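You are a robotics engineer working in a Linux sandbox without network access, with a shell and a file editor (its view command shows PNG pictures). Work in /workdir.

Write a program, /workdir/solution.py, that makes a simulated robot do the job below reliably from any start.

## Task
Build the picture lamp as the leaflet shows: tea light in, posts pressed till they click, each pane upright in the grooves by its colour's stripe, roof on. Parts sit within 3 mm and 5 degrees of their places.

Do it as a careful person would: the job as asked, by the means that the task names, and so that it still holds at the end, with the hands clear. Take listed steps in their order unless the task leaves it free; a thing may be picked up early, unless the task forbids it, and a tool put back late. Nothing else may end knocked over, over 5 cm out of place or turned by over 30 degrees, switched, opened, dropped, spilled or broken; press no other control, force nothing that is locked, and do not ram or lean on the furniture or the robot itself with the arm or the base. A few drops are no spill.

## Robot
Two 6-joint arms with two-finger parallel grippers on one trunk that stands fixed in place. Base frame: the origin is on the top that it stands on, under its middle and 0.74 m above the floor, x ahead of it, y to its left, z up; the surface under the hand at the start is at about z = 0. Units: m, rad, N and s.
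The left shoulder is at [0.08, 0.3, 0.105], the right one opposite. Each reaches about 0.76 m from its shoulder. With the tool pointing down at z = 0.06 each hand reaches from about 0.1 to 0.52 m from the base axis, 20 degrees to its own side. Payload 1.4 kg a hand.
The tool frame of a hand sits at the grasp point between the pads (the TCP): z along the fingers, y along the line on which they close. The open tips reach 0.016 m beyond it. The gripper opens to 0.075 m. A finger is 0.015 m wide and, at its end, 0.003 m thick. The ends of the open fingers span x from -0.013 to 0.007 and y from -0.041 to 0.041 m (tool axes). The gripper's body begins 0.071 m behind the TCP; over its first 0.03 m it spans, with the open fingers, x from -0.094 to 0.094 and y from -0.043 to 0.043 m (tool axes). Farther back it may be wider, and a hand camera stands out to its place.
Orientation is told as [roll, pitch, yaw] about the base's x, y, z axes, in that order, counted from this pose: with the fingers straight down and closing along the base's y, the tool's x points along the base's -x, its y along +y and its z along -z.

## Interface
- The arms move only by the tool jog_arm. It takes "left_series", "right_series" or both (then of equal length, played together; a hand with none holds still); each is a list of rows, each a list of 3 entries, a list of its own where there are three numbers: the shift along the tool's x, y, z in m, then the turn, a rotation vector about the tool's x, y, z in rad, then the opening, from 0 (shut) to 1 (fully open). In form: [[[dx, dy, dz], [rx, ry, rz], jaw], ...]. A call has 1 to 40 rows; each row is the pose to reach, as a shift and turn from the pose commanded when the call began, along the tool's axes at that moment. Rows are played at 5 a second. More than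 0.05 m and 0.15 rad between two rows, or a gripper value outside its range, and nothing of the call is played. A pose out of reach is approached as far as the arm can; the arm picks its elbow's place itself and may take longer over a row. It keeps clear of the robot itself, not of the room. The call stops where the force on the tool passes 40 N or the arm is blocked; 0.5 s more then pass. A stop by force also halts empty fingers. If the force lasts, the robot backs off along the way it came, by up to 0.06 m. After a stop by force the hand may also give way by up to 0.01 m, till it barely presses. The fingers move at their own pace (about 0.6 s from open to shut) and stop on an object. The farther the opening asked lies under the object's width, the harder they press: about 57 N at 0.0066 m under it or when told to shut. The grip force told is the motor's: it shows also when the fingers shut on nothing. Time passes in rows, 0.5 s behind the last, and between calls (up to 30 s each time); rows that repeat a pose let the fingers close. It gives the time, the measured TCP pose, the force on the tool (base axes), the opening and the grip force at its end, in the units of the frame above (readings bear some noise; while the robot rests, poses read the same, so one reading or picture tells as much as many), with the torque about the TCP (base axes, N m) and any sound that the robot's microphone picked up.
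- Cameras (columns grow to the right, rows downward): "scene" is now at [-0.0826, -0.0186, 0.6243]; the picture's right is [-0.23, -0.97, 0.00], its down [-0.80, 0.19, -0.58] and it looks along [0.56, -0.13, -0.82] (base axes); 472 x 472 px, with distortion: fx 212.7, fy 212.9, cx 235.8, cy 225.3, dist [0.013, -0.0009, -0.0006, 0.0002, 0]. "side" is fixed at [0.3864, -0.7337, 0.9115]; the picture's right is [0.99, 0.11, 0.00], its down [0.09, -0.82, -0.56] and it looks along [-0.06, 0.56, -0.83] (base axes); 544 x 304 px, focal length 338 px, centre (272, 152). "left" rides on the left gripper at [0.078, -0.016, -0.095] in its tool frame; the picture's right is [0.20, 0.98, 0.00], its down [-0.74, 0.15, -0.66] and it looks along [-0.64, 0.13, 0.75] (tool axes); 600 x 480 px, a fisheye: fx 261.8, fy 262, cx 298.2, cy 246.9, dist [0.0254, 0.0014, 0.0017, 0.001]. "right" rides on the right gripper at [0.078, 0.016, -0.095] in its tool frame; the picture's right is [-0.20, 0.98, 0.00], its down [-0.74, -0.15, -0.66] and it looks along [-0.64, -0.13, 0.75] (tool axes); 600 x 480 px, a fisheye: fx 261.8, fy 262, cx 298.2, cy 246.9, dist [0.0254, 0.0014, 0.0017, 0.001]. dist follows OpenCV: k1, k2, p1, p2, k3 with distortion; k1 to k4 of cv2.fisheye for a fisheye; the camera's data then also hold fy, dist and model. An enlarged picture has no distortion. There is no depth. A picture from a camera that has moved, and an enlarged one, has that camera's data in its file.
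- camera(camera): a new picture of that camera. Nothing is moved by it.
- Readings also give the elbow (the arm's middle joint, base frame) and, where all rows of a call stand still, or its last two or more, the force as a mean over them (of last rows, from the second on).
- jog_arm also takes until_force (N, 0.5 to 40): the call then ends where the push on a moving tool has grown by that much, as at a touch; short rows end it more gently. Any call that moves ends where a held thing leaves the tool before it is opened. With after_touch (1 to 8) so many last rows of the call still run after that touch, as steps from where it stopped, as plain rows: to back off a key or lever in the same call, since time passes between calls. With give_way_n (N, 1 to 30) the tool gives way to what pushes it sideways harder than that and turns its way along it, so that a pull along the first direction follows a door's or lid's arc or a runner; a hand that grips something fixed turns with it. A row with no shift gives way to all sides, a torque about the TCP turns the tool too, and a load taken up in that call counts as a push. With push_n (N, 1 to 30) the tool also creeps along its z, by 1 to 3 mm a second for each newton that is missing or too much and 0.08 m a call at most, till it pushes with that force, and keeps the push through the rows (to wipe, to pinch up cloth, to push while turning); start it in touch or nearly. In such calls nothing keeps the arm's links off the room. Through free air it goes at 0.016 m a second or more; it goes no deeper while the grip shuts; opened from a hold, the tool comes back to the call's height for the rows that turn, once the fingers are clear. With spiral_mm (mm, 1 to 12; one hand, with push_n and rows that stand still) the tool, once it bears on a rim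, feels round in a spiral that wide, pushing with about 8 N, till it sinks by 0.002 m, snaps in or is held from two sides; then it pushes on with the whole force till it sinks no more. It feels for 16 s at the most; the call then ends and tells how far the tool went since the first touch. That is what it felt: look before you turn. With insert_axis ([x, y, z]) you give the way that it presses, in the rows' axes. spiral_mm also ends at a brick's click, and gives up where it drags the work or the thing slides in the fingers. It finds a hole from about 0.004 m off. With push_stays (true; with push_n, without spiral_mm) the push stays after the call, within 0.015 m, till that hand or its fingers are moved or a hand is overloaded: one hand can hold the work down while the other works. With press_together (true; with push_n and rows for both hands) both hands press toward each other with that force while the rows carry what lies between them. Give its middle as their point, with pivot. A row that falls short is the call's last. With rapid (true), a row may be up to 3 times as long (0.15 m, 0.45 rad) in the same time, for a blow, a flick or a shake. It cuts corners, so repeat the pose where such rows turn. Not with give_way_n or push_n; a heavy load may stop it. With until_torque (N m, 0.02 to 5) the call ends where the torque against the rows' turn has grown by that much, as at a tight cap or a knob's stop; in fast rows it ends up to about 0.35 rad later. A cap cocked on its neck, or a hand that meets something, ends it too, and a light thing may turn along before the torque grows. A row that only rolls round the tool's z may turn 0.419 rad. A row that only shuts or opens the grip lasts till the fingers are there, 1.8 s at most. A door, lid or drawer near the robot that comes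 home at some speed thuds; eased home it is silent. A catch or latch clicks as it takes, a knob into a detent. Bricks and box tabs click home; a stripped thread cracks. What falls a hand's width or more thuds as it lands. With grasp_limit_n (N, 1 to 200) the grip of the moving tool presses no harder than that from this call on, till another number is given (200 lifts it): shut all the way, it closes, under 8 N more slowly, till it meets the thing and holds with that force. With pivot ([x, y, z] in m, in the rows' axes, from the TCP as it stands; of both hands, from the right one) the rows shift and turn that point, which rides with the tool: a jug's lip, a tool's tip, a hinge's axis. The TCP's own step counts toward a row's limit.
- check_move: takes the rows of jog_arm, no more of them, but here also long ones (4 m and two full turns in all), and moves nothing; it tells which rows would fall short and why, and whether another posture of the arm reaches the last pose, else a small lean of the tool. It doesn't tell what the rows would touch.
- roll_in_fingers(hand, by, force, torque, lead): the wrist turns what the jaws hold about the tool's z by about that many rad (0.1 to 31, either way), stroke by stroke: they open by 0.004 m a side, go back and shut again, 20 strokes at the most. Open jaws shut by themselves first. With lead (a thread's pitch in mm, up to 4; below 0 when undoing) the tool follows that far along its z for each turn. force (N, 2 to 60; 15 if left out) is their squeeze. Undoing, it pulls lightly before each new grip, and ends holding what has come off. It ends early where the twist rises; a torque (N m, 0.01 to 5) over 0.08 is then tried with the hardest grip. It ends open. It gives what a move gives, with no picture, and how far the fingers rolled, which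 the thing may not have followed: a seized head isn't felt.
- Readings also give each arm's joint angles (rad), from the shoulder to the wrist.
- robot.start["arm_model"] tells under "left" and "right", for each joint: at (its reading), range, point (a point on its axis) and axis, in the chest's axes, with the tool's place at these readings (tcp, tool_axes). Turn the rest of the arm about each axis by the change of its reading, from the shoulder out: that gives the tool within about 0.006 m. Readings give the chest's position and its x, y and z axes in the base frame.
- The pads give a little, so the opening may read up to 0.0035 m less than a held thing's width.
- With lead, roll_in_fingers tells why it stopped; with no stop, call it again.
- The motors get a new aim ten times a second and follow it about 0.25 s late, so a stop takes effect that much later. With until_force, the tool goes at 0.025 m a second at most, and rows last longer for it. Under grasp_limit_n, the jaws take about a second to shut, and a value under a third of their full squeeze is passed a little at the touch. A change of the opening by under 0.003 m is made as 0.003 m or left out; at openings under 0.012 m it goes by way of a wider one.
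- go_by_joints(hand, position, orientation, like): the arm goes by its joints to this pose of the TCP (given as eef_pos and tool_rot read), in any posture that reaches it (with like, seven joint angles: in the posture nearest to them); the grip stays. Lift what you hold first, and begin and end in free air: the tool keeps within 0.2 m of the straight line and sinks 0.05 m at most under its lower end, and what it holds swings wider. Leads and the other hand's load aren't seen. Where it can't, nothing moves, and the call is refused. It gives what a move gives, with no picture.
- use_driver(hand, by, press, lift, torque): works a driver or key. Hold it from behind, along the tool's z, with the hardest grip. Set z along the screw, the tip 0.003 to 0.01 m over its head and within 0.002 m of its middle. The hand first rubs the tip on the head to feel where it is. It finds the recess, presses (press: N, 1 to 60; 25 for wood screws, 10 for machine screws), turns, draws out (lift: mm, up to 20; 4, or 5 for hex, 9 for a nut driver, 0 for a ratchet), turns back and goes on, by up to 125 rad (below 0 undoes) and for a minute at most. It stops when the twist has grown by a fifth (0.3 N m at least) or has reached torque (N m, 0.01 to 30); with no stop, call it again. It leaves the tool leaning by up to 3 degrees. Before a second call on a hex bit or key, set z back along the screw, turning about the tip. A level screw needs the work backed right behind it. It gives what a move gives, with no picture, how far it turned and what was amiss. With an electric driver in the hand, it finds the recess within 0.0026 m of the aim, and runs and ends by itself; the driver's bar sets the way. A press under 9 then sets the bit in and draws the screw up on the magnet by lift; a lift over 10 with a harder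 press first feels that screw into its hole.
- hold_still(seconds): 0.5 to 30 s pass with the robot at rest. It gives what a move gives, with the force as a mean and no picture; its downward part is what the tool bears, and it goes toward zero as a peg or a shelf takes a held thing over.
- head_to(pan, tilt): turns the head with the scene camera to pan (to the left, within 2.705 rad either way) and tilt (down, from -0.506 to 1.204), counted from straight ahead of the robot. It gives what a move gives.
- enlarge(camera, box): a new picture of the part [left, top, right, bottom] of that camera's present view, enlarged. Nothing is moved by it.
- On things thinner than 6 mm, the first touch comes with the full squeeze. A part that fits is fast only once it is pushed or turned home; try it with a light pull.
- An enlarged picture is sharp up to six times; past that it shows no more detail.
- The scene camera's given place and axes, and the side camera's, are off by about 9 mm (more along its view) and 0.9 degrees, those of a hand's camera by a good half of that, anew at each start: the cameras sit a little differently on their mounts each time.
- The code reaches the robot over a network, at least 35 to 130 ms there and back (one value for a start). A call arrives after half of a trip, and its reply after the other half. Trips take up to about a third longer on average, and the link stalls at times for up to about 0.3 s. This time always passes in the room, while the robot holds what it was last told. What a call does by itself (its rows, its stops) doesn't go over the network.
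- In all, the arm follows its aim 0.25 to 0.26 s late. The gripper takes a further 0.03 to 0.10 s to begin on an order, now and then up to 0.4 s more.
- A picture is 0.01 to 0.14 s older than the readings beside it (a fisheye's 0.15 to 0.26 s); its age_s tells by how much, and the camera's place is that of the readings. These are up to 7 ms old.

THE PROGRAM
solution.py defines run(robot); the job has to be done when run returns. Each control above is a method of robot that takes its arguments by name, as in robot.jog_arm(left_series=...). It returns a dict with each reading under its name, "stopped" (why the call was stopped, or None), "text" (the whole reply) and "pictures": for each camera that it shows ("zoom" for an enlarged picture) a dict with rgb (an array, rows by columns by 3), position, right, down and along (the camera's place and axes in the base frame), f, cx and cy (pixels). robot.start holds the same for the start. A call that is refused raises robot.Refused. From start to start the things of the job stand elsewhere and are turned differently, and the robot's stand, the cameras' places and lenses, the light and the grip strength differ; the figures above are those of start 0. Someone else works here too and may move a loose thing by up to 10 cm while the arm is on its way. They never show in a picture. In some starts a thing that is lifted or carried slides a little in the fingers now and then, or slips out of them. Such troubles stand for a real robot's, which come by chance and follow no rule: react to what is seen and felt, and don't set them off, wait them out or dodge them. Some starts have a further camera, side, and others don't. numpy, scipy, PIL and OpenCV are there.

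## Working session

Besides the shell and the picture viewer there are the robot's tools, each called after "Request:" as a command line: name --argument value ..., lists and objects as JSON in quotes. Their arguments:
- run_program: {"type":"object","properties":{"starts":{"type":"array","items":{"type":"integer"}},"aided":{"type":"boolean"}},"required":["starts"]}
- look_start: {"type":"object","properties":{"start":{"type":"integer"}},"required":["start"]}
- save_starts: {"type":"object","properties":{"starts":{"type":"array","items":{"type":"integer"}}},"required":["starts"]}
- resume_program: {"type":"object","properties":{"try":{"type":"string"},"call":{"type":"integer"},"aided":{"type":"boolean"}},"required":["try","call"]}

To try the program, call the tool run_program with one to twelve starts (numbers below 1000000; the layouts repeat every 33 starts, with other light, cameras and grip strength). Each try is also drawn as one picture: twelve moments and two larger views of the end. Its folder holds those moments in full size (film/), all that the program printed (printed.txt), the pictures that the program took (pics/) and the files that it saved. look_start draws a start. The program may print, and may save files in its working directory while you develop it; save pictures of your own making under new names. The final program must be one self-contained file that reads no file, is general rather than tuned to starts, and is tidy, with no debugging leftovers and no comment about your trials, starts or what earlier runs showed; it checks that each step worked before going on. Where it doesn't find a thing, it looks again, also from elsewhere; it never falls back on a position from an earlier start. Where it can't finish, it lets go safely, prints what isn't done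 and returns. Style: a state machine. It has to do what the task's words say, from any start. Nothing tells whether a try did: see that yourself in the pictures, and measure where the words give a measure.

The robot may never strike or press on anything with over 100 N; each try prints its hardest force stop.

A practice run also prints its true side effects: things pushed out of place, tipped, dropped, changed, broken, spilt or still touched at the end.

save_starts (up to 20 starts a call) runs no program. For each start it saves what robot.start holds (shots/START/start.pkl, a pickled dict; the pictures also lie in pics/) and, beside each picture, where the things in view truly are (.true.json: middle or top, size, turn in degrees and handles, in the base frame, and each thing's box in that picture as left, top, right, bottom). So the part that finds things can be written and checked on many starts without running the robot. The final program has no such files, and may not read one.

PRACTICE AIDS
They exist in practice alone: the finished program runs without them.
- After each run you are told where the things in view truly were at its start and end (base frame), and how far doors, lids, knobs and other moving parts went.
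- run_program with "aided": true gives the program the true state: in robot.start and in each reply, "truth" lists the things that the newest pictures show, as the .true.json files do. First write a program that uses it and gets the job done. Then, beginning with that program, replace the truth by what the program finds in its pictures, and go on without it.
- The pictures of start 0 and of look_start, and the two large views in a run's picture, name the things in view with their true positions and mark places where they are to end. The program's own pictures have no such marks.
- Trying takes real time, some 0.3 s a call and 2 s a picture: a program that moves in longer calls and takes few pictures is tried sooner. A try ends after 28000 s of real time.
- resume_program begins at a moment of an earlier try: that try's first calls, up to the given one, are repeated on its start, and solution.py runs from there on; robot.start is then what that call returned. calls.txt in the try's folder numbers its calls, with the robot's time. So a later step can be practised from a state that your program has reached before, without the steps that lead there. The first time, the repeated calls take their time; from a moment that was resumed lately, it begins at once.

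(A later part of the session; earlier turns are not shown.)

```bash
cd /workdir && cat src/g_arm.py src/h_world.py src/j_bench.py
```

```text
# ---------------------------------------------------------------- the arms

STROKE = 0.075
STIFFNESS = np.array([200, 200, 170, 38, 25, 15])


class Setback(Exception):
    """A step did not work out."""


class Lost(Setback):
    """A thing is not where it was."""

    def __init__(self, group):
        super().__init__(f"the {group.name} is not seen")
        self.group = group


class Arm:
    """One arm. Poses here are true ones; errors holds how far the readings are off.

    errors: six joint offsets, then a shift and a turn of the tool that hold only near its present posture.
    """

    def __init__(self, robot, side):
        self.robot, self.side, self.nominal = robot, side, NOMINAL[side]
        self.note(robot.start)
        self.home = self.posture
        wide = robot.start["pictures"].get(side) or robot.camera(camera=side)["pictures"][side]
        self.lens, self.white = Lens(wide), table_colour(wide["rgb"])
        self.mount = self.given_mount = inv(self.reading) @ self.lens.T
        self.errors, self.jaw, self.command = np.zeros(12), STROKE, self.reading
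        self.load = self.grasped = None

    def note(self, reply):
        turn = Rotation.from_euler("xyz", reply[f"{self.side}_tool_rot"]).as_matrix()
        self.reading = pose(reply[f"{self.side}_eef_pos"], turn @ DOWN)
        self.opening, self.force = reply[f"{self.side}_opening"], np.array(reply[f"{self.side}_force"])
        self.torque = np.array(reply[f"{self.side}_wrist_torque"])
        return reply

    def true_pose(self, reading, errors):
        T = Chain(self.side, errors[:6], self.home).forward(self.nominal.joints(reading))
        return twist(errors[6:], T[:3, 3]) @ T

    @property
    def chain(self):
        return Chain(self.side, self.errors[:6], self.home)

    @property
    def tool(self):
        return self.true_pose(self.reading, self.errors)

    @property
    def aim(self):
        return self.true_pose(self.command, self.errors)

    @property
    def held(self):
        """The load as a body."""
        return self.load[0], self.tool @ self.load[1]

    @property
    def camera(self):
        return self.tool @ self.mount

    @property
    def posture(self):
        return self.nominal.joints(self.reading)

    def reading_at(self, T):
        q = self.chain.joints(pose(T[:3, 3] - self.errors[6:9], rot(-self.errors[9:]) @ T[:3, :3]))
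        return self.nominal.forward(np.clip(q, JOINT_LOW + 0.005, JOINT_HIGH - 0.005))

    def hand_bodies(self):
        fingers = [(shape, pose([0, sign * self.opening / 2, 0])) for sign, shape in FINGERS.items()]
        return [(shape, self.tool @ T) for shape, T in fingers + [(PALM, np.eye(4))]]

    def balls(self):
        hand = hand_balls(self.side, round(max(self.jaw, self.opening) / MM))
        return hand if self.load is None else np.vstack([hand, load_balls(*self.load)])

    def play(self, poses, touching=False, **options):
        """Moves through the poses, one to a row, and gives the last reply.

        In free air, part of the distance by which the hand trails its last command is made up for.
        """
        if not touching:
            self.command = twist(0.6 * gap(self.command, self.reading), self.command[:3, 3]) @ self.command
        for first in range(0, len(poses), 40):
            aims = [self.reading_at(T) for T in poses[first:first + 40]]
            rows = [[D[:3, 3].tolist(), rotvec(D[:3, :3]).tolist(), float(self.jaw / STROKE)]
                    for D in (inv(self.command) @ aim for aim in aims)]
            reply = self.note(self.robot.jog_arm(**{f"{self.side}_series": rows}, **options))
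            if reply["stopped"] or any("out of reach" in key for key in reply):
                self.command = self.reading
                break
            self.command = aims[-1]
        return reply

    def follow(self, poses, speed=0.04, rest=2, **options):
        """Moves along closely spaced poses, by so many metres a row at most, starting and ending gently."""
        steps = [gap(A, B) for A, B in itertools.pairwise(poses)]
        way = np.cumsum([0] + [max(norm(step[:3]), norm(step[3:]) * 0.3, 1e-9) for step in steps])
        marks, stride = [0.0], 0.0
        while marks[-1] < way[-1]:
            stride = min(speed, stride + 0.012, max(0.55 * (way[-1] - marks[-1]), 0.004))
            marks.append(min(marks[-1] + stride, way[-1]))
        rows = []
        for at in np.interp(marks[1:], way, np.arange(len(way))):
            k = min(int(at), len(steps) - 1)
            rows.append(twist(steps[k] * (at - k), poses[k][:3, 3]) @ poses[k])
        return self.play(rows + rows[-1:] * rest, **options)

    def go(self, *poses, **options):
        """Moves in straight lines through free air."""
        self.check(self.follow([self.tool, *poses], **options), poses[-1])

    def travel(self, goal, room):
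        """Moves to some joint angles by a way that keeps clear of the room."""
        way = find_way(self.chain, self.posture, goal, room, self.balls())
        if way is None:
            raise Setback(f"there is no free way for the {self.side} arm")
        self.sweep(way)

    def sweep(self, way):
        """Moves through some joint angles."""
        angles = [a + (b - a) * t for a, b in itertools.pairwise(way)
                  for t in np.linspace(0, 1, int(norm(b - a) / 0.05) + 2)[1:]]
        self.go(*map(self.chain.forward, angles))

    def check(self, reply, goal):
        if reply["stopped"] or norm(self.tool[:3, 3] - goal[:3, 3]) > 0.015:
            raise Setback(f"the {self.side} arm fell short: {reply['stopped'] or 'out of reach'}")

    def press(self, poses):
        """Moves through the poses while touching something."""
        if self.play(poses, touching=True)["stopped"]:
            raise Setback(f"the {self.side} hand has met too much resistance")

    def push(self, point, force, more):
        """Bends the soft joints so that the hand presses straight down at a point, by more than the present force."""
        down = np.append(-UP, np.cross(point - self.tool[:3, 3], -UP))
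        wrench = down * more + 0.5 * (down * force + np.append(self.force, self.torque))
        forward, q = self.chain.forward, self.chain.joints(self.aim)
        J = np.stack([gap(forward(q), forward(q + step)) for step in np.eye(6) * 1e-6], 1) / 1e-6
        bend = J.T @ wrench / STIFFNESS
        return self.play([forward(q + bend * share) for share in (0.5, 1, 1)], touching=True)

    def set_jaw(self, opening, **options):
        self.jaw = opening
        return self.play([self.aim], touching=True, **options)

    def picture(self, points=None):
        """A wide picture, or one enlarged round some points."""
        if points is None:
            data = self.robot.camera(camera=self.side)["pictures"][self.side]
        else:
            data = enlarged(self.robot, self.side, self.lens, apply(inv(self.camera), points))
        picture = Picture(data, self.white)
        self.reading = picture.T @ inv(self.given_mount)
        return picture

    def calibrate(self):
        """Finds the camera's true place on the hand from the sight of the open fingers."""
        spot = corners([-0.025, -0.052, -0.03], [0.015, 0.052, 0.024])
        picture = self.picture(apply(self.tool, spot))
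        fingers = [(shape, pose([0, sign * self.opening / 2, 0])) for sign, shape in FINGERS.items()]
        camera = self.given_mount
        slides = grid(0.012, 0.001, camera[:3, :3], np.arange(-12, 13, 3) * MM)
        guess = slides[Pattern(fingers, camera[:3, 3], margin=1.2 * MM).scores(picture, camera, slides).argmax()]
        fit = Fit([picture], camera, [(shape, guess @ T) for shape, T in fingers], [0.005] * 3 + [0.002] * 3,
                  centre=camera[:3, 3])
        if fit.support > 0.6:
            self.mount = inv(fit.motion @ guess) @ camera
        return fit.support > 0.6
# ---------------------------------------------------------------- what is known

class Group:
    """A thing that stands on the table, with the parts that it holds, each as shape and pose in its frame."""

    def __init__(self, name, shape, T=None, parts=()):
        self.name, self.shape, self.T, self.parts = name, shape, T, dict(parts)

    def bodies(self, without=None):
        return [(self.shape, self.T)] + [(shape, self.T @ T) for name, (shape, T) in self.parts.items()
                                         if name != without]

    def split(self):
        """The bodies that are rigid with the group, and those that have play in it."""
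        firm = [shape is self.shape or (shape is POST and self.shape is not POST_HOLDER) for shape, _ in self.bodies()]
        return tuple([body for body, flag in zip(self.bodies(), firm) if flag == wanted] for wanted in (True, False))


class Belief:
    """A Kalman filter over the errors of both arms and the places of the groups."""

    OFFSETS = np.array([0.013, 0.012, 0.016, 0.055, 0.04, 0.05])
    SLOP = np.array([0.002] * 3 + [0.008] * 3)

    def __init__(self, arms, groups):
        self.index = {arm: slice(12 * k, 12 * k + 12) for k, arm in enumerate(arms)}
        self.index.update({group: slice(24 + 3 * k, 27 + 3 * k) for k, group in enumerate(groups)})
        self.P = np.diag(np.concatenate([self.OFFSETS, self.SLOP] * 2 + [[0.012, 0.012, 0.04]] * len(groups)) ** 2)
        self.last, self.sighted = {arm: arm.posture for arm in arms}, set()

    def doubt(self, group, shift, turn):
        """Notes that a group may have moved."""
        part = self.index[group]
        self.P[part, part] += np.diag([shift, shift, turn]) ** 2

    def unsettle(self, arm):
        """Notes that a load may have bent an arm."""
        part = slice(self.index[arm].start + 6, self.index[arm].stop)
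        self.P[part, part] += np.diag(self.SLOP ** 2)

    def age(self, arm):
        """The farther an arm has moved since its last look, the less its local error still holds."""
        keep = np.exp(-norm(arm.posture - self.last[arm]) / 1.5 - 0.01)
        part = slice(self.index[arm].start + 6, self.index[arm].stop)
        self.P[part] *= keep
        self.P[:, part] *= keep
        self.P[part, part] += np.diag(self.SLOP ** 2) * (1 - keep ** 2)
        arm.errors[6:] *= keep
        self.last[arm] = arm.posture

    def update(self, arm, group, seen, centre, information):
        """Takes in that the arm's camera has seen the group at a pose, with that information about the centre."""
        relative, anchor = inv(arm.tool) @ seen, apply(inv(seen), centre)

        def miss(x):
            placed = twist(np.array([*x[12:14], 0, 0, 0, x[14]]), group.T[:3, 3]) @ group.T
            return gap(placed @ pose(anchor),
                       arm.true_pose(arm.reading, arm.errors + x[:12]) @ relative @ pose(anchor))

        noise = np.linalg.inv(information + np.eye(6)) + np.diag([1e-4] * 3 + [1e-3] * 3) ** 2
        used = np.r_[self.index[arm], self.index[group]]
        x, H = np.zeros(len(self.P)), np.zeros((6, len(self.P)))
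        for attempt in range(4):
            now = miss(x[used])
            H[:, used] = np.stack([miss(x[used] + step) - now for step in np.eye(15) * 1e-6], 1) / 1e-6
            if attempt == 0 and now @ np.linalg.solve(H @ self.P @ H.T + noise, now) > 30:
                self.doubt(group, norm(now[:2]), abs(now[5]))
                self.unsettle(arm)
            S, surprise = H @ self.P @ H.T + noise, H @ x - now
            gain = self.P @ H.T @ np.linalg.inv(S)
            x = gain @ surprise
        self.P = self.P - gain @ S @ gain.T
        self.sighted.add(arm)
        for thing, part in self.index.items():
            if isinstance(thing, Arm):
                thing.errors = thing.errors + x[part]
            elif thing.T is not None:
                thing.T = twist(np.array([*x[part][:2], 0, 0, 0, x[part][2]]), thing.T[:3, 3]) @ thing.T
        return surprise @ np.linalg.solve(S, surprise)
# ---------------------------------------------------------------- the bench

PARK = np.array([0, -0.6, 1.6, 0.6, 0, 0])


class Bench:
    """The arms and the things on the table, and the looks that keep track of them."""

    def __init__(self, robot):
        self.robot, self.arms, self.out = robot, [Arm(robot, side) for side in SIDES], None
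        self.lamp, self.light, self.roof = Group("base", None), Group("tea light", TEA_LIGHT), Group("roof", ROOF)
        self.posts, self.panes = Group("post holder", POST_HOLDER), Group("pane holder", PANE_HOLDER)
        self.groups, self.others = [self.lamp, self.light, self.posts, self.panes, self.roof], []
        self.belief = Belief(self.arms, self.groups)

    def bodies(self, without=None):
        return [body for group in self.groups if group is not without and group.T is not None
                for body in group.bodies()]

    def room(self, arm, without=None, extra=()):
        """What an arm has to keep clear of while the other one is parked."""
        other = self.arms[1 - self.arms.index(arm)]
        return Room([*self.bodies(without), *self.others, *extra],
                    arm_balls(other.side, other.chain.forward(PARK), hand_balls(other.side, 75)[-17:]))

    def bring(self, arm, T):
        """Takes an arm's tool to a pose, once the other arm is out of the way."""
        if self.out is not arm:
            self.park()
        self.out = arm
        arm.travel(arm.chain.joints(arm.chain.eased(T)), self.room(arm))

    def park(self):
        if self.out is not None:
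            self.out.travel(PARK, self.room(self.out))
        self.out = None

    def observe(self, arm, group, *spots, radius=0.0):
        """Measures a group with an arm's camera, and seeks it farther off where it is not as expected.

        spots: sets of points to be looked at closely. Gives the pictures.
        """
        self.belief.age(arm)
        wide = arm.picture()
        screens = arm.hand_bodies() + ([arm.held] if arm.load else []) + self.bodies(group)
        closer = None
        for reach in (reach for reach in (0.0, 0.012, 0.04, 0.13) if reach >= radius):
            motion = np.eye(4)
            if reach:
                turns = (0,) if group is self.light else np.linspace(-1, 1, 5) * min(reach * 3.5, 0.3)
                levels = np.arange(-2, 3) * min(reach / 4, 0.01) * (group is not self.light)
                motion, _ = sweep(wide, arm.camera, group.bodies(), group.T[:3, 3], reach, max(reach / 20, 0.002),
                                  turns, screens, np.unique(levels))
                motion = Fit([wide], arm.camera, [(shape, motion @ T) for shape, T in group.bodies()],
                             [0.012] * 3 + [0.05] * 3, screens, COARSE).motion @ motion
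            closer = closer or [arm.picture(apply(motion if reach > 0.02 else np.eye(4), spot)) for spot in spots]
            firm, loose = ([(shape, motion @ T) for shape, T in bodies] for bodies in group.split())
            fit = Fit([wide, *closer], arm.camera, firm, [0.004] * 3 + [0.025] * 3, screens + loose)
            if fit.support > 0.55:
                self.belief.update(arm, group, fit.motion @ motion @ group.T, fit.centre, fit.information)
                return [wide, *closer]
        raise Lost(group)

    def measure_part(self, arm, pictures, group, name, spread, reaches=FINE):
        """Measures one part within its group; gives its pose in the group's frame and the fit's support."""
        shape, T = group.parts[name][0], group.T @ group.parts[name][1]
        fit = Fit(pictures, arm.camera, [(shape, T)], spread,
                  arm.hand_bodies() + group.bodies(name) + self.bodies(group), reaches, T[:3, :3], T[:3, 3])
        return inv(group.T) @ fit.motion @ T, fit.support

    def measure_load(self, arm, pictures):
        """Measures how the part sits in the fingers; tells whether it is seen.

        One camera tells little of a part's distance. So the place at which it was grasped is trusted, with the
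        part swinging about it, unless the pictures show that it has slid.
        """
        shape, tool, screens = arm.load[0], arm.tool, arm.hand_bodies() + self.bodies()
        T = tool @ arm.grasped
        pattern = Pattern([(shape, T)], arm.camera[:3, 3], screens, 1.2 * MM, 700)

        def ranked(slides, swings, distrust):
            slips = np.array(list(itertools.product(slides, slides, swings)))
            motions = np.array([twist(np.append(np.zeros(3), tool[:3, 1] * swing), tool[:3, 3]) for swing in swings])
            motions = np.tile(motions, (len(slides) ** 2, 1, 1))
            motions[:, :3, 3] += slips[:, :2] @ tool[:3, ::2].T
            scores = np.mean([pattern.scores(picture, arm.camera, motions) for picture in pictures], 0)
            order = np.argsort(norm(slips * distrust) - scores)
            while len(order):
                yield motions[order[0]] @ T
                order = order[norm((slips[order] - slips[order[0]]) / [0.004, 0.004, 0.05]) > 1]

        def fitted(start, slide, swing):
            fit = Fit(pictures, arm.camera, [(shape, start)], [slide, 0.0003, slide, 0.005, swing, 0.005], screens,
                      (2.5, 1.5, 1, 0.6, 0.4), tool[:3, :3], tool[:3, 3])
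            return fit.support * (fit.count > 40), inv(tool) @ fit.motion @ start

        support, seat = fitted(next(ranked([0.0], np.linspace(-0.25, 0.25, 101), 0.5)), 0.0001, 0.003)
        if support < 0.68 and len(pattern.points):
            starts = itertools.islice(ranked(np.linspace(-0.015, 0.015, 21), np.linspace(-0.4, 0.4, 33), [1, 1, 0.05]), 5)
            better, slid = max((fitted(start, 0.002, 0.03) for start in starts), key=lambda result: result[0])
            if better > max(support + 0.12, 0.55):
                support, seat = better, slid
                arm.grasped = slid
        if support > 0.45:
            arm.load = shape, seat
        return support > 0.45
```

```bash
cd /workdir && cat src/i_plans.py
```

```text
# ---------------------------------------------------------------- choosing arm and grasp

TURNS, TURN_LEFT_OVER = np.radians(np.arange(-48, 49, 8)), np.radians(25)


def grip(tilt, height, along=0.0, yaw=0.0):
    """The tool's pose in a part's frame: from above, tilted by some degrees with the camera on the lower side."""
    return pose(R=rz(np.radians(yaw))) @ pose(np.array([along, 0, height]) * MM, ry(-np.radians(tilt)) @ DOWN)


def backed(T, distance):
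    """The tool drawn back from a grasp, halfway between its own axis and straight up."""
    return shifted(T, unit(UP - T[:3, 2]) * distance)


def turned(T, angle):
    return T @ pose(R=rz(angle))


@dataclasses.dataclass(eq=False)
class Kind:
    """How a kind of part is handled; lengths in mm.

    A part goes in tilted, with its lowest corner a little inside the opening. It is wiggled toward that corner
    and then set upright, which finds a tight fit from farther off than its play. The corner is one on the
    camera's side: drawn toward the robot, a soft arm eases off its load, while pushed away it digs in.
    Places in the opening are told as how far aside and how far back they lie.
    """
    grips: list     # tool poses in the part's frame, each with a cost
    turns: int      # in how many ways round it fits alike
    width: float    # the jaws on it
    opening: float  # the jaws round it
    squeeze: float  # N
    lift: float     # how far it rises to come free
    entry: float    # how far above its seat it meets the lamp
    corner: tuple   # the corner that goes in first
    tilt: float     # rad
    inset: tuple    # where it is lowered
    dip: float      # how deep the corner goes there
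    wiggle: list    # the places that it is then sent to, each with how much deeper
    bite: float     # how deep the part is when it is set upright

    def ways(self, T):
        return [turned(T, 2 * np.pi * k / self.turns) for k in range(self.turns)]


LIGHT_KIND = Kind(
    grips=[(grip(tilt, 8 + np.hypot(16, 7.3) * np.cos(np.radians(abs(tilt) - 25)), -1 - tilt / 6), abs(tilt - 10) / 40)
           for tilt in (10, 20, 0, 30, 38, 45, -10, -20)],
    turns=18, width=38, opening=60, squeeze=5, lift=30, entry=RING_TOP - DECK, corner=(0, LIGHT_RADIUS),
    tilt=0.09, inset=(0, -2), dip=1.2, bite=5,
    wiggle=[(0, 0, 0), (0, 1.5, 0), (2, 2, 0.5), (-2, 2, 1), (1.5, 2, 1.5), (-1.5, 2, 2), (0, 1.5, 2.5)])
POST_KIND = Kind(
    grips=[(grip(tilt, 94), abs(tilt - 25) / 40 + (tilt > 45)) for tilt in (10, 20, 30, 37, 44, 51, 58, 0, -10)],
    turns=4, width=16, opening=36, squeeze=200, lift=40, entry=PEG, corner=(5, 5),
    tilt=0.28, inset=(-2, -3), dip=1.5, bite=6,
    wiggle=[(1, -3, 0), (5, -2, 0), (5, 0, 0), (2.5, 1.5, 0.3), (1.5, 3, 1), (5, 1, 1), (1.5, 3, 2), (2.5, 1.5, 2.5)])
PANE_KIND = Kind(
    grips=[(grip(tilt, height, along), abs(tilt - 30) / 50 + abs(height - 80) / 80 + abs(along) / 60)
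           for tilt, height, along in [(10, 80, -10), (20, 80, 0), (30, 80, 0), (40, 80, 0), (50, 88, 0), (58, 91, 0),
                                       (20, 64, 0), (30, 64, 0), (40, 64, 0), (20, 50, 0), (45, 89, -18),
                                       (55, 90, -18), (0, 64, 18), (-15, 64, 18)]],
    turns=2, width=PANE_THICK, opening=22, squeeze=200, lift=30, entry=POST_LENGTH - PEG, corner=(0, PANE_HALF),
    tilt=0.11, inset=(0, -1.8), dip=3, bite=12,
    wiggle=[(0, 0, 0), (1, 1.5, 0), (-1, 2.5, 0.3), (0.6, 3.2, 0.8), (0, 3.2, 1.6), (0, 3, 2.5)])
ROOF_KIND = Kind(
    grips=[(grip(tilt, 54, -2, yaw), abs(tilt - 30) / 40 + abs(yaw) / 200)
           for tilt in (10, 20, 30, 40, 50) for yaw in (0, -22, 22, 45)],
    turns=4, width=2 * KNOB_RADIUS, opening=44, squeeze=200, lift=30, entry=ROOF_SEAT, corner=(0, 61),
    tilt=0, inset=(0, 0), dip=2, bite=ROOF_SEAT, wiggle=[(0, 0, 1)])


@dataclasses.dataclass(eq=False)
class Step:
    """A part that the lamp needs: its seat in the lamp's frame, and the group that has it."""
    name: str
    kind: Kind
    shape: Shape
    seat: np.ndarray
    source: Group

    def stock(self):
        """The parts that would do, by name, with their poses in the source's frame."""
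        if self.source.T is None:
            return {}
        if self.source.shape is self.shape:
            return {None: np.eye(4)}
        return {name: T for name, (shape, T) in self.source.parts.items() if shape is self.shape}


@dataclasses.dataclass(eq=False)
class Plan:
    """Which arm takes which part with which grip; turn and seat are the ways round that it is taken and set."""
    cost: float
    step: Step = None
    arm: Arm = None
    name: object = None
    turn: np.ndarray = None
    grip: np.ndarray = None
    seat: np.ndarray = None
    mirror: float = 1.0

    def point(self, place):
        """A place in the opening, in the seat's frame."""
        return np.array([-place[1], self.mirror * place[0], 0.0]) * MM

    @property
    def corner(self):
        return self.point(self.step.kind.corner)

    def poised(self, height, place=(0, 0), tilt=0.0):
        """The part's pose in the lamp's frame, with its leading corner so high over a place."""
        return self.seat @ pose(self.corner + self.point(place) + UP * height * MM,
                                rot(np.cross(UP, unit(self.corner)) * tilt)) @ pose(-self.corner)


def stance_cost(chain, poses, room, hand):
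    """How awkward some tool poses are: zero with the joints and the hand well clear, infinite if impossible."""
    angles = [chain.joints(T) for T in poses]
    spare = min(slack(q) for q in angles)
    if spare < 0.02:
        return np.inf
    clear = min(room.spare(chain.side, T, hand) for T in poses)
    if clear < 1 * MM:
        return np.inf
    twisted, stretched = 0.2 * angles[0][4] ** 2 + 0.05 * angles[0][5] ** 2, max(0, 1.0 - angles[0][2])
    return 2 * max(0, 1 - spare / 0.2) ** 2 + 2 * max(0, 1 - clear / 0.008) ** 2 + twisted + stretched


def pick_cost(kind, chain, tool, room):
    poses = [tool, shifted(tool, UP * kind.lift * MM * 0.7), chain.eased(backed(tool, 0.06), 0.2)]
    return stance_cost(chain, poses, room, hand_balls(chain.side, kind.opening))


def place_cost(plan, lamp, room):
    kind, chain = plan.step.kind, plan.arm.chain
    poses = [lamp @ plan.poised(height, kind.inset, tilt) @ plan.grip
             for height, tilt in ((0, 0), (kind.entry - kind.bite, kind.tilt), (kind.entry + 10, kind.tilt))]
    return stance_cost(chain, poses + [backed(poses[0], 0.04)], room, hand_balls(chain.side, kind.opening))


def cheapest(plans):
    return min(plans, key=lambda plan: plan.cost, default=Plan(np.inf))


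class Planner:
    """Weighs the ways to do the steps, for the bench as it stands; failures counts what has gone wrong before."""

    def __init__(self, bench, failures):
        self.bench, self.failures = bench, failures
        self.rooms = {arm: bench.room(arm) for arm in bench.arms}
        self.pick = functools.cache(self.pick)

    def choices(self, step, grips):
        """The arms and grips for a step, the cheapest first."""
        return sorted((Plan(cost + 0.3 * (arm is not self.bench.out) + self.failures[step.name, arm, id(G)]
                            + 0.3 * self.failures[step.name, arm], step, arm, grip=G)
                       for arm in self.bench.arms for G, cost in grips), key=lambda plan: plan.cost)

    def room(self, arm, lamp, present=()):
        """The room with the lamp at some pose, and the parts of some steps counted as in it."""
        group = self.bench.lamp
        parts = [(group.shape, np.eye(4)), *group.parts.values(), *((step.shape, step.seat) for step in present)]
        return self.bench.room(arm, group, [(shape, lamp @ T) for shape, T in parts])

    def pick(self, step, arm, grip_bytes):
        """The best way to take a part for a step with some grip."""
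        kind, G = step.kind, np.frombuffer(grip_bytes).reshape(4, 4)
        return cheapest(Plan(pick_cost(kind, arm.chain, step.source.T @ T @ turn @ G, self.rooms[arm]), name=name, turn=turn)
                        for name, T in step.stock().items() for turn in kind.ways(np.eye(4)))

    def plan(self, step, lamp, present=()):
        """The best plan for a step, with the lamp at some pose."""
        kind, best = step.kind, Plan(np.inf)
        rooms = {arm: self.room(arm, lamp, present) for arm in self.bench.arms}
        for plan in self.choices(step, kind.grips):
            if plan.cost < best.cost:
                pick = self.pick(step, plan.arm, plan.grip.tobytes())
                for seat in kind.ways(step.seat) if plan.cost + pick.cost < best.cost else ():
                    mirror = np.copysign(1, apply(inv(lamp @ seat), SHOULDER[plan.arm.side])[1])
                    option = dataclasses.replace(plan, name=pick.name, turn=pick.turn, seat=seat, mirror=mirror)
                    option.cost += pick.cost + place_cost(option, lamp, rooms[plan.arm])
                    best = cheapest([best, option])
        return best

    def turning(self, posts, start, end):
        """How to take hold of a post to turn the lamp between two angles, counted from how it stands."""
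        bench, best = self.bench, Plan(np.inf)
        around = Room(bench.bodies(bench.lamp) + bench.others)
        for angle in np.linspace(start, end, 12)[1:]:
            rim = apply(turned(bench.lamp.T, angle), square(70, DECK / 2))
            if around.clearance(np.column_stack([rim, np.zeros(4)])) < 4 * MM:
                return best
        stances = [turned(bench.lamp.T, angle) for angle in np.linspace(start, end, 4)]
        rooms = {arm: [self.room(arm, T) for T in stances] for arm in bench.arms}
        for plan in (plan for step in posts for plan in self.choices(step, POST_KIND.grips[1:5])):
            for seat in POST_KIND.ways(plan.step.seat):
                worst = 0.0
                for T, room in zip(stances, rooms[plan.arm]):
                    if plan.cost + worst < best.cost:
                        worst = max(worst, pick_cost(POST_KIND, plan.arm.chain, T @ seat @ plan.grip, room))
                best = cheapest([best, dataclasses.replace(plan, cost=plan.cost + worst, seat=seat)])
        return best

    def arrange(self, posts, pairs, now):
        """By how much to turn the lamp now, and which panes to set then.

        The wrist cannot hold a pane upright that faces the arm squarely. So one facing pair of panes may go in
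        with the lamp turned any way, and the other pair with the lamp back near the way it stood.
        now: how far the lamp is turned from that way.
        """
        lamp, pairs = self.bench.lamp.T, sorted(pairs, key=len)
        panes, toll = pairs[0] + pairs[1], 1 + self.failures["turn"]

        @functools.cache
        def cost(pair, turn):
            return sum(self.plan(step, turned(lamp, turn - now), panes).cost for step in pairs[pair])

        @functools.cache
        def effort(start, end):
            return 0 if start == end else toll + abs(end - start) / 2 + self.turning(posts, start - now, end - now).cost

        if cost(0, now) + cost(1, now) < 0.8 * len(panes) and abs(now) < TURN_LEFT_OVER:
            return 0.0, panes
        turns = [now, *TURNS] if len(pairs[1]) == 2 else [now]
        options = sorted((cost(pair, first) + cost(1 - pair, last) + toll * (first != now) + toll * (last != first),
                          pair, first, last)
                         for pair in ((0, 1) if len(pairs[0]) == 2 else (0,))
                         for first in (turns if pairs[0] else [now]) for last in turns if abs(last) < TURN_LEFT_OVER)
        best = np.inf, 0.0, panes
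        for least, pair, first, last in options:
            if least < best[0]:
                total = cost(pair, first) + cost(1 - pair, last) + effort(now, first) + effort(first, last)
                if total < best[0]:
                    best = (total, first - now, pairs[pair]) if pairs[pair] else (total, last - now, pairs[1])
        return best[1:]
```

```bash
cd /workdir && cat src/l_job.py dev/aid.py dev/hook.py dev/cp.py dev/ed.py dev/build.py
```

```text
# ---------------------------------------------------------------- the job

SOCKETS = [pose(R @ np.array([SOCKET, SOCKET, DECK - PEG]) * MM) for R in QUARTERS]
GROOVES = [pose(R @ np.array([SOCKET, 0, DECK]) * MM, R @ QUARTERS[1]) for R in QUARTERS]


class Job:
    """The state machine. Each state does one thing, checks it, and gives the next state."""

    def __init__(self, robot):
        self.bench, self.stages, self.plan = Bench(robot), [], None
        self.home, self.goal_turn, self.tries, self.failures = None, 0.0, 0, collections.Counter()

    # -------- states: getting ready

    def prepare(self):
        for arm in self.bench.arms:
            arm.calibrate()
            yaw = arm.posture[0]
            arm.sweep([arm.posture, np.array([yaw, -0.25, 1.75, 1.45, 0, 0]),
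                       np.array([yaw / 2, -0.6, 1.75, 1.1, 0, 0]), PARK])
        return self.survey

    def list_steps(self, stripes):
        bench = self.bench
        self.home = bench.lamp.T
        self.stages = [
            [Step("tea light", LIGHT_KIND, TEA_LIGHT, pose(UP * DECK * MM), bench.light)],
            [Step(f"post {k + 1}", POST_KIND, POST, seat, bench.posts) for k, seat in enumerate(SOCKETS)],
            [Step(f"{PANE_COLOURS[colour]} pane", PANE_KIND, PANES[colour], seat, bench.panes)
             for colour, seat in zip(stripes, GROOVES)],
            [Step("roof", ROOF_KIND, ROOF, pose(UP * (DECK - PEG + POST_LENGTH - ROOF_SEAT) * MM), bench.roof)]]

    def undone(self, stage):
        return [step for step in stage if step.name not in self.bench.lamp.parts]

    def choose(self):
        stage = next((stage for stage in self.stages if self.undone(stage)), None)
        if stage is None:
            return self.finish
        steps, lamp, planner = self.undone(stage), self.bench.lamp.T, Planner(self.bench, self.failures)
        if stage[0].kind is PANE_KIND:
            pairs = [self.undone(stage[k::2]) for k in (0, 1)]
            self.goal_turn, steps = planner.arrange(self.stages[1], pairs, heading(inv(self.home) @ lamp))
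            if self.goal_turn:
                self.plan = planner.turning(self.stages[1], 0, self.goal_turn)
                return self.turn_lamp if self.plan.arm in self.bench.belief.sighted else self.take_bearings
        self.plan, self.tries = max((planner.plan(step, lamp) for step in steps), key=self.urgency), 0
        if self.plan.cost == np.inf:
            raise Setback(f"no arm can bring the {steps[0].name} to its place")
        return self.reach if self.plan.arm in self.bench.belief.sighted else self.take_bearings

    def urgency(self, plan):
        """Far seats come first, since parts in the near ones would hide them."""
        if plan.arm is None:
            return -np.inf
        return norm((self.bench.lamp.T @ plan.seat)[:3, 3] - SHOULDER[plan.arm.side])

    # -------- states: taking a part

    def close_in(self, arm, group, goal, spot):
        """Brings the open hand to just short of a grasp, given in a group's frame; gives the last pictures."""
        self.bench.bring(arm, backed(group.T @ goal, 0.09))
        self.bench.observe(arm, group, radius=0.04)
        arm.go(arm.chain.eased(backed(group.T @ goal, 0.04)))
        return self.bench.observe(arm, group, apply(group.T, spot))

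    def take_hold(self, arm, group, goal, kind):
        arm.go(backed(group.T @ goal, 0.02), group.T @ goal, speed=0.012)
        if norm(gap(group.T @ goal, arm.tool)[:3]) > 1.2 * MM:
            arm.go(group.T @ goal, rest=1)
        arm.set_jaw(0, grasp_limit_n=kind.squeeze)
        if not holds(arm, kind):
            raise Setback("the fingers have missed the part")

    def take_bearings(self):
        """An arm's first look goes to the base, which shows best how far the hand is from its readings."""
        plan, bench = self.plan, self.bench
        bench.bring(plan.arm, backed(bench.lamp.T @ plan.seat @ plan.grip, 0.09))
        bench.observe(plan.arm, bench.lamp, radius=0.04)
        return self.choose

    def reach(self):
        plan, bench = self.plan, self.bench
        arm, source, kind = plan.arm, plan.step.source, plan.step.kind
        part = plan.step.stock()[plan.name]
        arm.jaw = kind.opening * MM
        pictures = self.close_in(arm, source, part @ plan.turn @ plan.grip, apply(part, plan.step.shape.box * 1.1))
        if plan.name is not None:
            part, support = bench.measure_part(arm, pictures, source, plan.name, [0.001, 0.001, 0.0005] + [0.03] * 3)
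            source.parts[plan.name] = plan.step.shape, part
        return self.grasp

    def grasp(self):
        plan = self.plan
        arm, source, kind = plan.arm, plan.step.source, plan.step.kind
        part = plan.step.stock()[plan.name] @ plan.turn
        self.take_hold(arm, source, part @ plan.grip, kind)
        self.bench.observe(arm, source)
        arm.grasped = inv(arm.tool) @ source.T @ part
        arm.load = plan.step.shape, arm.grasped
        if plan.name is None:
            source.T = None
        else:
            del source.parts[plan.name]
            self.bench.belief.doubt(source, 0.002, 0.02)
        T = arm.tool
        arm.go(shifted(T, UP * kind.lift * MM * 0.7), arm.chain.eased(shifted(T, UP * kind.lift * MM)), speed=0.015)
        return self.carry

    # -------- states: setting a part

    def tool_for(self, height, place=(0, 0), tilt=0.0):
        """The tool's pose that holds the part so over its seat."""
        return self.bench.lamp.T @ self.plan.poised(height, place, tilt) @ inv(self.plan.arm.load[1])

    def offset(self):
        """Where the part's leading corner is from where it belongs, in mm along the seat's axes."""
        plan = self.plan
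        return (apply(inv(self.bench.lamp.T @ plan.seat) @ plan.arm.held[1], plan.corner) - plan.corner) / MM

    def watch(self, radius=0.0):
        """Looks at the lamp and the held part, and gives the offset."""
        plan, bench = self.plan, self.bench
        spot = apply(plan.arm.held[1], plan.corner + corners([-0.022, -0.022, -0.01], [0.022, 0.022, 0.03]))
        seen = bench.measure_load(plan.arm, bench.observe(plan.arm, bench.lamp, spot, radius=radius))
        if not seen and self.offset()[2] > plan.step.kind.entry:
            raise Setback(f"the {plan.step.name} is not seen in the fingers")
        return self.offset()

    def sink(self, height, place, tilt, extra):
        """Lowers the part to a height or till it rests; gives the extra way that the joints' friction called for."""
        for _ in range(4):
            self.plan.arm.press([self.tool_for(height - extra, place, tilt)] * 2)
            above = self.offset()[2] - height
            if above < 0.7 or self.plan.arm.force[2] > 6:
                break
            extra += min(above, 1.2)
        return extra

    def carry(self):
        arm, kind = self.plan.arm, self.plan.step.kind
        self.bench.bring(arm, self.tool_for(kind.entry + 40, kind.inset, kind.tilt))
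        self.watch(radius=0.04)
        return self.line_up

    def line_up(self):
        plan, kind = self.plan, self.plan.step.kind
        for attempt, height in enumerate((9, 3, 2, 2)):
            plan.arm.go(self.tool_for(kind.entry + height, kind.inset, kind.tilt), speed=0.015)
            if norm((self.watch() - plan.point(kind.inset) / MM)[:2]) < 1.8 and attempt > 0:
                break
        return self.enter

    def enter(self):
        arm, kind = self.plan.arm, self.plan.step.kind
        low, deep, last = kind.entry - kind.dip, kind.entry - kind.bite, np.array(kind.wiggle[-1])
        extra = self.sink(low, kind.inset, kind.tilt, 0.3)
        self.watch()
        arm.press([self.tool_for(low - extra - more, place, kind.tilt) for *place, more in kind.wiggle])
        extra = self.sink(low - last[2], last[:2], kind.tilt, extra)
        self.watch()
        arm.press([self.tool_for(deep - extra + (low - last[2] - deep) * share, last[:2] * share ** 0.5, kind.tilt * share)
                   for share in (0.85, 0.7, 0.5, 0.3, 0.1, 0)])
        self.sink(deep, (0, 0), 0, extra)
        return self.lower if self.watch()[2] < deep + 0.45 * kind.bite else self.withdraw

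    def withdraw(self):
        arm, kind = self.plan.arm, self.plan.step.kind
        self.tries += 1
        arm.press([arm.tool] + [shifted(arm.tool, UP * rise * MM) for rise in np.linspace(4, kind.bite + 8, 4)])
        if self.tries > 4:
            raise Setback(f"the {self.plan.step.name} does not go in")
        self.watch()
        return self.line_up

    def lower(self):
        arm, kind = self.plan.arm, self.plan.step.kind
        height = kind.entry - kind.bite
        while height > 0:
            start, height = height, max(height - 30, 0)
            arm.press([self.tool_for(at) for at in np.linspace(start, height, 7)[1:]] + [self.tool_for(height)])
            if self.watch()[2] > height + 5:
                raise Setback(f"the {self.plan.step.name} sticks")
        return self.press_home if kind is POST_KIND else self.set_down

    def press_home(self):
        arm = self.plan.arm
        for force in range(0, 36, 4):
            reply = arm.push((self.bench.lamp.T @ self.plan.seat)[:3, 3], force, 4)
            if reply.get("heard") or reply["stopped"]:
                break
        arm.press([self.tool_for(0)] * 3)
        if not reply.get("heard"):
            raise Setback(f"the {self.plan.step.name} does not click")
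        return self.release

    def set_down(self):
        self.sink(0, (0, 0), 0, 1)
        return self.release

    def let_go(self, arm, kind):
        arm.load = None
        arm.set_jaw(kind.opening * MM, grasp_limit_n=200)
        T = arm.tool
        arm.go(*(arm.chain.eased(backed(T, distance)) for distance in (0.03, 0.06)), speed=0.02)
        self.bench.belief.doubt(self.bench.lamp, 0.002, 0.02)

    def release(self):
        self.let_go(self.plan.arm, self.plan.step.kind)
        self.bench.lamp.parts[self.plan.step.name] = self.plan.step.shape, self.plan.seat
        return self.inspect

    def inspect(self):
        plan, bench = self.plan, self.bench
        pictures = bench.observe(plan.arm, bench.lamp, apply(bench.lamp.T @ plan.seat, plan.step.shape.box * 1.1))
        T, support = bench.measure_part(plan.arm, pictures, bench.lamp, plan.step.name, [0.003] * 3 + [0.04] * 3)
        trace('inspect', plan.step.name, support, _six(gap(plan.seat, T)))
        return self.choose

    def turn_lamp(self):
        plan, lamp = self.plan, self.bench.lamp
        arm, goal = plan.arm, plan.seat @ plan.grip
        arm.jaw = POST_KIND.opening * MM
        self.close_in(arm, lamp, goal, apply(plan.seat, POST.box * 1.1))
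        self.take_hold(arm, lamp, goal, POST_KIND)
        held = inv(lamp.T) @ arm.tool
        way = [turned(lamp.T, angle) @ held for angle in np.linspace(0, self.goal_turn, 12)]
        arm.follow(way, speed=0.008, touching=True)
        for _ in range(4):
            short, aim = gap(arm.tool, way[-1]) * [1, 1, 0, 0, 0, 1], arm.aim
            if abs(short[5]) > 0.02:
                arm.press([twist(short * share, aim[:3, 3]) @ aim for share in (0.3, 0.6, 0.9, 0.9)])
        lamp.T = levelled(arm.tool @ inv(held))
        arm.press([twist(gap(arm.aim, arm.tool) * share, arm.aim[:3, 3]) @ arm.aim for share in (0.4, 0.8, 0.8)])
        self.let_go(arm, POST_KIND)
        self.failures["turn"] += 0.25
        self.bench.observe(arm, lamp, radius=0.012)
        return self.choose

    def finish(self):
        self.bench.park()


def holds(arm, kind):
    return -3.6 < arm.opening / MM - kind.width < 2.5 and arm.opening > 0.8 * MM


def run(robot):
    state = Job(robot).prepare
    while state:
        state = state()
exec(open('/workdir/dev/truth.py').read())
def _fill(self,st):
    g,others=truth_groups(saved_truth(st%33)); b=self.bench
    b.others=others+([(LEAFLET,g['leaflet'])] if 'leaflet' in g else [])
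    stripes=[BLUE,GREEN,YELLOW,RED]
    b.lamp.shape=base_shape(stripes)
    for grp,n in zip(b.groups,'lamp light posts panes roof'.split()): grp.T=g[n]
    b.posts.parts={k:(POST,pose([x*MM,0,SLOT_FLOOR*MM])) for k,x in enumerate(POST_SLOTS)}
    b.panes.parts={c:(PANES[c],pose([0,y*MM,SLOT_FLOOR*MM])) for c,y in zip([BLUE,YELLOW,RED,GREEN],PANE_SLOTS)}
    self.list_steps(stripes)
def _survey(self):
    import os
    _fill(self,int(os.getcwd().split('start')[-1].split('_')[0]))
    return self.choose
Job.survey=_survey
# ---- development only: traces
import os as _os, pickle as _pickle, time as _time
np.set_printoptions(precision=1,suppress=True,linewidth=200)
_os.makedirs('fits',exist_ok=True)
_log=open('trace.txt','w',buffering=1); _S=dict(n=0,pic=0,time=0,call=0,truth=None,tag='')
def trace(*a): print('%5.0f c%03d'%(_S['time'],_S['call']),*a,file=_log)
def _six(g): return '[%5.1f %5.1f %5.1f | %4.1f %4.1f %4.1f]'%(*(g[:3]*1000),*np.degrees(g[3:]))
class _Robot:
    def __init__(s,r): s._r=r; s.start=r.start; s.Refused=r.Refused; _S['truth']=r.start.get('truth')
    def __getattr__(s,name):
        f=getattr(s._r,name)
        def g(**k):
            r=f(**k); _S['call']+=1; _S['time']=r.get('time_s',_S['time'])
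            if r.get('truth'): _S['truth']=r['truth']
            if name=='jog_arm':
                side=[a for a in SIDES if a+'_series' in k][0]
                o={a:b for a,b in k.items() if 'series' not in a}
                ex={a:b for a,b in r.items() if not a.startswith(('left_','right_','chest','head','time_s','pictures','text','truth')) and b is not None}
                ex={a:str(b)[:60] for a,b in ex.items() if not a.startswith('stopped in') and 'joints allow' not in a}
                if o or ex: trace('   jog',side,len(k[side+'_series']),o,'F',r[side+'_force'],'open',r[side+'_opening'],ex)
            return r
        return g
_Picture=Picture; _os.makedirs('raw',exist_ok=True)
class Picture(_Picture):
    def __init__(s,data,white):
        super().__init__(data,white); _S['pic']+=1; s.number=_S['pic']
        _pickle.dump(({**data,'rgb':cv2.imencode('.jpg',data['rgb'][:,:,::-1],[cv2.IMWRITE_JPEG_QUALITY,97,cv2.IMWRITE_JPEG_SAMPLING_FACTOR,cv2.IMWRITE_JPEG_SAMPLING_FACTOR_444])[1]},white),open('raw/%03d.pkl'%s.number,'wb'))
_Fit=Fit
class Fit(_Fit):
    def __init__(s,pictures,camera,bodies,spread,screens=(),*a,**k):
        super().__init__(pictures,camera,bodies,spread,screens,*a,**k)
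        _S['n']+=1; p=pictures[0]
        trace('   fit',_S['n'],'sup %.2f/%d'%(s.support,s.count),_six(gap(pose(apply(inv(s.motion),s.centre)),s.motion@pose(apply(inv(s.motion),s.centre)))),'sd',np.sqrt(np.diag(np.linalg.inv(s.information+np.eye(6))))[:3]*1000,np.round(s.shares,2).tolist() if len(bodies)>1 else '')
        ims=[]
        for p in pictures:
            im=(np.clip(p.rgb/1.3,0,1)**0.6*255).astype('u1')[:,:,::-1].copy()
            e=Edges([(sh,s.motion@T) for sh,T in bodies],camera[:3,3],screens)
            for q,o in zip(np.clip(p.pixels(apply(inv(camera),e.points)),-1e4,1e4),e.outline): cv2.circle(im,(int(q[0]*16),int(q[1]*16)),9 if p.model is None else 3,(255,0,255) if o else (255,255,0),-1,cv2.LINE_AA,4)
            cv2.putText(im,'%d c%d %.2f'%(_S['n'],_S['call'],s.support),(4,14),0,0.5,(0,0,255),1)
            ims.append(np.pad(im,((0,600-len(im)),(0,0),(0,0))))
        cv2.imwrite('fits/%03d.jpg'%_S['n'],np.hstack(ims),[cv2.IMWRITE_JPEG_QUALITY,85])
        names={id(v):n for n,v in globals().items() if isinstance(v,Shape)}
        names.update({id(v):f'PANES[{c}]' for c,v in PANES.items()}); names.update({id(v):f'FINGERS[{c}]' for c,v in FINGERS.items()})
        nm=lambda bs:[(names.get(id(sh),'BASE'),T) for sh,T in bs]
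        _pickle.dump(dict(call=_S['call'],camera=camera,bodies=nm(bodies),screens=nm(screens),spread=spread,a=a,k=k,motion=s.motion,pics=[p.number for p in pictures],truth=_S['truth']),open('fits/%03d.pkl'%_S['n'],'wb'))
_upd=Belief.update
def _update(s,arm,group,*a):
    seen=inv(arm.tool)@a[0]; q=arm.posture
    m=_upd(s,arm,group,*a); trace('   kf',arm.side,group.name,'chi %.1f'%m,'off',np.degrees(arm.errors[:6]),'slop',_six(arm.errors[6:]),'at',group.T[:2,3]*1000,'%.1f'%np.degrees(heading(group.T)))
    _pickle.dump((arm.side,group.name,q,seen,a[1:],arm.load is not None),_looks); _looks.flush()
    return m
_looks=open('looks.pkl','wb')
Belief.update=_update

class _Pk(_pickle.Pickler):
    def persistent_id(s,o):
        if isinstance(o,_Robot): return 'robot'
        if isinstance(o,(Shape,Kind)):
            for n,v in globals().items():
                if v is o: return n
            for c,v in PANES.items():
                if v is o: return 'PANES[%d]'%c
class _Un(_pickle.Unpickler):
    def persistent_load(s,n): return _S['robot'] if n=='robot' else eval(n)
    def find_class(s,m,n): return globals()[n] if n in ('Job','Bench','Arm','Group','Belief','Step','Plan','Shape','Lens','Picture','Head','Chain') else super().find_class(m,n)
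import sys as _sys, types as _types
def _wrap(name):
    f=getattr(Job,name)
    def g(s,*a,**k):
        try:
            _sys.modules.setdefault(Job.__module__,_types.ModuleType('m')).__dict__.update({n:v for n,v in globals().items() if isinstance(v,type)})
            os_=_os.makedirs('cp',exist_ok=True); f_=open('cp/%04d_%s.pkl'%(_S['call'],name),'wb'); _Pk(f_).dump((s,name,_S['call'])); f_.close()
        except Exception as e: trace('no checkpoint',repr(e))
        p=s.plan
        trace('==',name,*([p.step.name,p.arm.side,'tilt %.0f'%np.degrees(lean_of(p.grip@pose(R=DOWN))),'z %.0f'%(p.grip[2,3]*1000),'cost %.2f'%p.cost] if name=='reach' else []))
        return f(s,*a,**k)
    setattr(Job,name,g)
for _n in 'prepare survey choose take_bearings reach grasp carry line_up enter withdraw lower press_home set_down release inspect turn_lamp finish recover give_up review put_back'.split():
    if hasattr(Job,_n): _wrap(_n)
_watch=Job.watch
def _w(s,*a,**k):
    r=_watch(s,*a,**k); arm=s.plan.arm; g=gap(np.eye(4),inv(s.bench.lamp.T@s.plan.seat)@arm.held[1]); R=(s.bench.lamp.T@s.plan.seat)[:3,:3].T
    trace('watch',r,'rot',np.degrees(g[3:]),'F',R@arm.force,'lag',R@gap(arm.reading,arm.command)[:3]*1000,'inhand',_six(gap(inv(s.plan.grip),arm.load[1])),'open %.1f'%(arm.opening*1000))
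    return r
Job.watch=_w
_run=run
def run(robot):
    t=_time.process_time(); _S['robot']=_Robot(robot)
    try:
        if robot.start.get('time_s',0)>0.5:
            job,name,_S['call']=_Un(open(open('/workdir/dev/resume.txt').read().strip(),'rb')).load()
            Job.__new__=lambda c,r: job; Job.__init__=lambda s,r: None; Job.prepare=lambda s: getattr(job,name)
        _run(_S['robot'])
    except Exception as e:
        import traceback; trace(traceback.format_exc()); print('DEV',repr(e))
    finally: trace('cpu',_time.process_time()-t)
# exec this: gives cp(path) -> job (offline)
import os,sys,glob,pickle; os.environ['OMP_NUM_THREADS']='1'; os.environ['OPENBLAS_NUM_THREADS']='1'; sys.path.insert(0,'/workdir/dev')
exec(open('/workdir/dev/lamp.py').read())
np.set_printoptions(precision=2,suppress=True,linewidth=200)
class _Un(pickle.Unpickler):
    def persistent_load(s,n): return None if n=='robot' else eval(n)
    def find_class(s,m,n): return globals()[n] if n in globals() and isinstance(globals()[n],type) and 'numpy' not in m else super().find_class(m,n)
def cp(p): return _Un(open(sorted(glob.glob('/workdir/runs/'+p+'*'))[0],'rb')).load()[0]
def raw(run,n):
    data,white=pickle.load(open(f'/workdir/runs/{run}/raw/{n:03d}.pkl','rb')); data=dict(data,rgb=cv2.imdecode(data['rgb'],1)[:,:,::-1].copy()); return Picture(data,white)
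def fitrec(run,n): return pickle.load(open(f'/workdir/runs/{run}/fits/{n:03d}.pkl','rb'))
def six(g): return '[%5.1f %5.1f %5.1f | %4.1f %4.1f %4.1f]'%(*(g[:3]*1000),*np.degrees(g[3:]))
from mont import mont
def draw(pic,cam,bodies,screens=(),text=''):
    im=(np.clip(pic.rgb/1.3,0,1)**0.6*255).astype('u1')[:,:,::-1].copy()
    if bodies:
        e=Edges(bodies,cam[:3,3],screens)
        for q,o in zip(np.clip(pic.pixels(apply(inv(cam),e.points)),-1e4,1e4),e.outline): cv2.circle(im,(int(q[0]*16),int(q[1]*16)),9 if pic.model is None else 3,(255,0,255) if o else (255,255,0),-1,cv2.LINE_AA,4)
    cv2.putText(im,text,(4,14),0,0.5,(0,0,255),1); return im
def save(ims,c=3): cv2.imwrite('/workdir/out/a.png',mont(ims,c))
def sub(p,*pairs):
    p=p if p.startswith('/') else '/workdir/src/'+p; s=open(p).read()
    for a,b in zip(pairs[::2],pairs[1::2]):
        assert s.count(a)==1,(p,a,s.count(a)); s=s.replace(a,b)
    open(p,'w').write(s)
def between(p,a,b,new):
    p=p if p.startswith('/') else '/workdir/src/'+p; s=open(p).read()
    assert s.count(a)==1,(p,a,s.count(a)); i=s.index(a); j=s.index(b,i+1) if b else len(s)
    open(p,'w').write(s[:i]+new+s[j:])
import glob,sys
src='\n\n'.join(open(f).read().rstrip()+'\n' for f in sorted(glob.glob('/workdir/src/*.py')))
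open('/workdir/dev/lamp.py','w').write(src)
if len(sys.argv)>1:
    extra='' if sys.argv[1]=='final' else ''.join('\n\n'+open(f).read() for f in sys.argv[1:])
    open('/workdir/solution.py','w').write(src+extra)
```

```bash
cd /workdir && cat /tmp/a.py; cat dev/truth.py; cat dev/plan_all.py; du -sh runs; df -h /workdir | tail -1; ls runs | tail -20
```

```text
exec(open('/workdir/dev/cp.py').read())
import time
j=cp('024_start16/cp/0634_withdraw'); arm=j.plan.arm; ims=[]; g0=arm.grasped
for n in (316,318,320):
    r=fitrec('024_start16',n); pics=[raw('024_start16',k) for k in r['pics']]
    arm.reading=pics[-1].T@inv(arm.given_mount); arm.errors[6:]=0; arm.errors[6:]=gap(arm.tool,r['camera']@inv(arm.mount)); arm.grasped=g0
    t=time.time(); print(n,j.bench.measure_load(arm,pics),six(gap(g0@pose([0,0,.05]),arm.load[1]@pose([0,0,.05]))),arm.grasped is g0,time.time()-t, arm.held[1]@[0,0,.049,1])
    if n>316: ims+=[draw(p,arm.camera,[arm.held],arm.hand_bodies()+j.bench.bodies()) for p in pics]
save(ims,2)
def truth_groups(things):
    d={}
    for x in things: d.setdefault(x['name'],[]).append(x)
    TT=lambda x: pose([*x['centre'][:2],0],rz(np.radians(x['yaw'])))
    out={k:TT(d[n][0]) for k,n in dict(lamp='picture lamp base',light='electric tea light',posts='post holder',panes='pane holder',roof='picture lamp roof',leaflet='picture lamp leaflet').items() if n in d}
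    others=[(block_shape(x['size'][0]*500,x['size'][1]*500,x['size'][2]*1000),TT(x)) for n,xs in d.items() for x in xs if n=='mug' or 'snake' in n]
    return out,others
def saved_truth(s):
    import glob,json
    seen={}
    for f in glob.glob(f'/workdir/shots/{s}/pics/*.true.json'):
        for x in json.load(open(f))['things']: seen[(x['name'],tuple(x['centre']))]=x
    return list(seen.values())
import os,sys,pickle,time; sys.path.insert(0,'/workdir/dev')
exec(open('/workdir/dev/lamp.py').read()); exec(open('/workdir/dev/aid.py').read())
class R:
    start=pickle.load(open('/workdir/shots/0/start.pkl','rb'))
for st in map(int,sys.argv[1:]) if sys.argv[1:] else range(33):
    job=Job(R); _fill(job,st); b=job.bench; b.belief.sighted=set(b.arms)
    for a in b.arms: a.errors[3]=np.radians(float(os.environ.get('WP',0)))
    pass; out=[]; t=time.time()
    for _ in range(16):
        try: state=job.choose()
        except Setback as e: out.append('FAIL '+str(e)); break
        if state==job.finish: break
        if state==job.turn_lamp:
            p=job.plan; b.lamp.T=turned(b.lamp.T,job.goal_turn); b.out=p.arm
            out.append('TURN%+.0f(%s%.1f)'%(np.degrees(job.goal_turn),p.arm.side[0],p.cost)); continue
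        p=job.plan; b.out=p.arm; b.lamp.parts[p.step.name]=(p.step.shape,p.seat)
        if p.name is None: p.step.source.T=None
        else: del p.step.source.parts[p.name]
        out.append('%s:%s%.0f%s/%.1f'%(p.step.name[0].upper() if p.step.kind is not PANE_KIND else p.step.name[0],p.arm.side[0],np.degrees(lean_of(p.grip@pose(R=DOWN))),'z%.0f'%(p.grip[2,3]*1000) if p.step.kind is PANE_KIND and abs(p.grip[2,3]-.08)>.001 else '',p.cost))
    print('%2d'%st,*out,'%.0fs'%(time.time()-t),flush=True)
2.3G	runs
/dev/vda        252G  3.9G   78G   5% /
017_start16
017_start2
017_start26
018_start2
019_start2
020_start16
020_start2
020_start26
021_start22
021_start26
021_start9
022_start22
022_start32
022_start9
023_start16
023_start2
023_start26
024_start16
024_start2
024_start26
```

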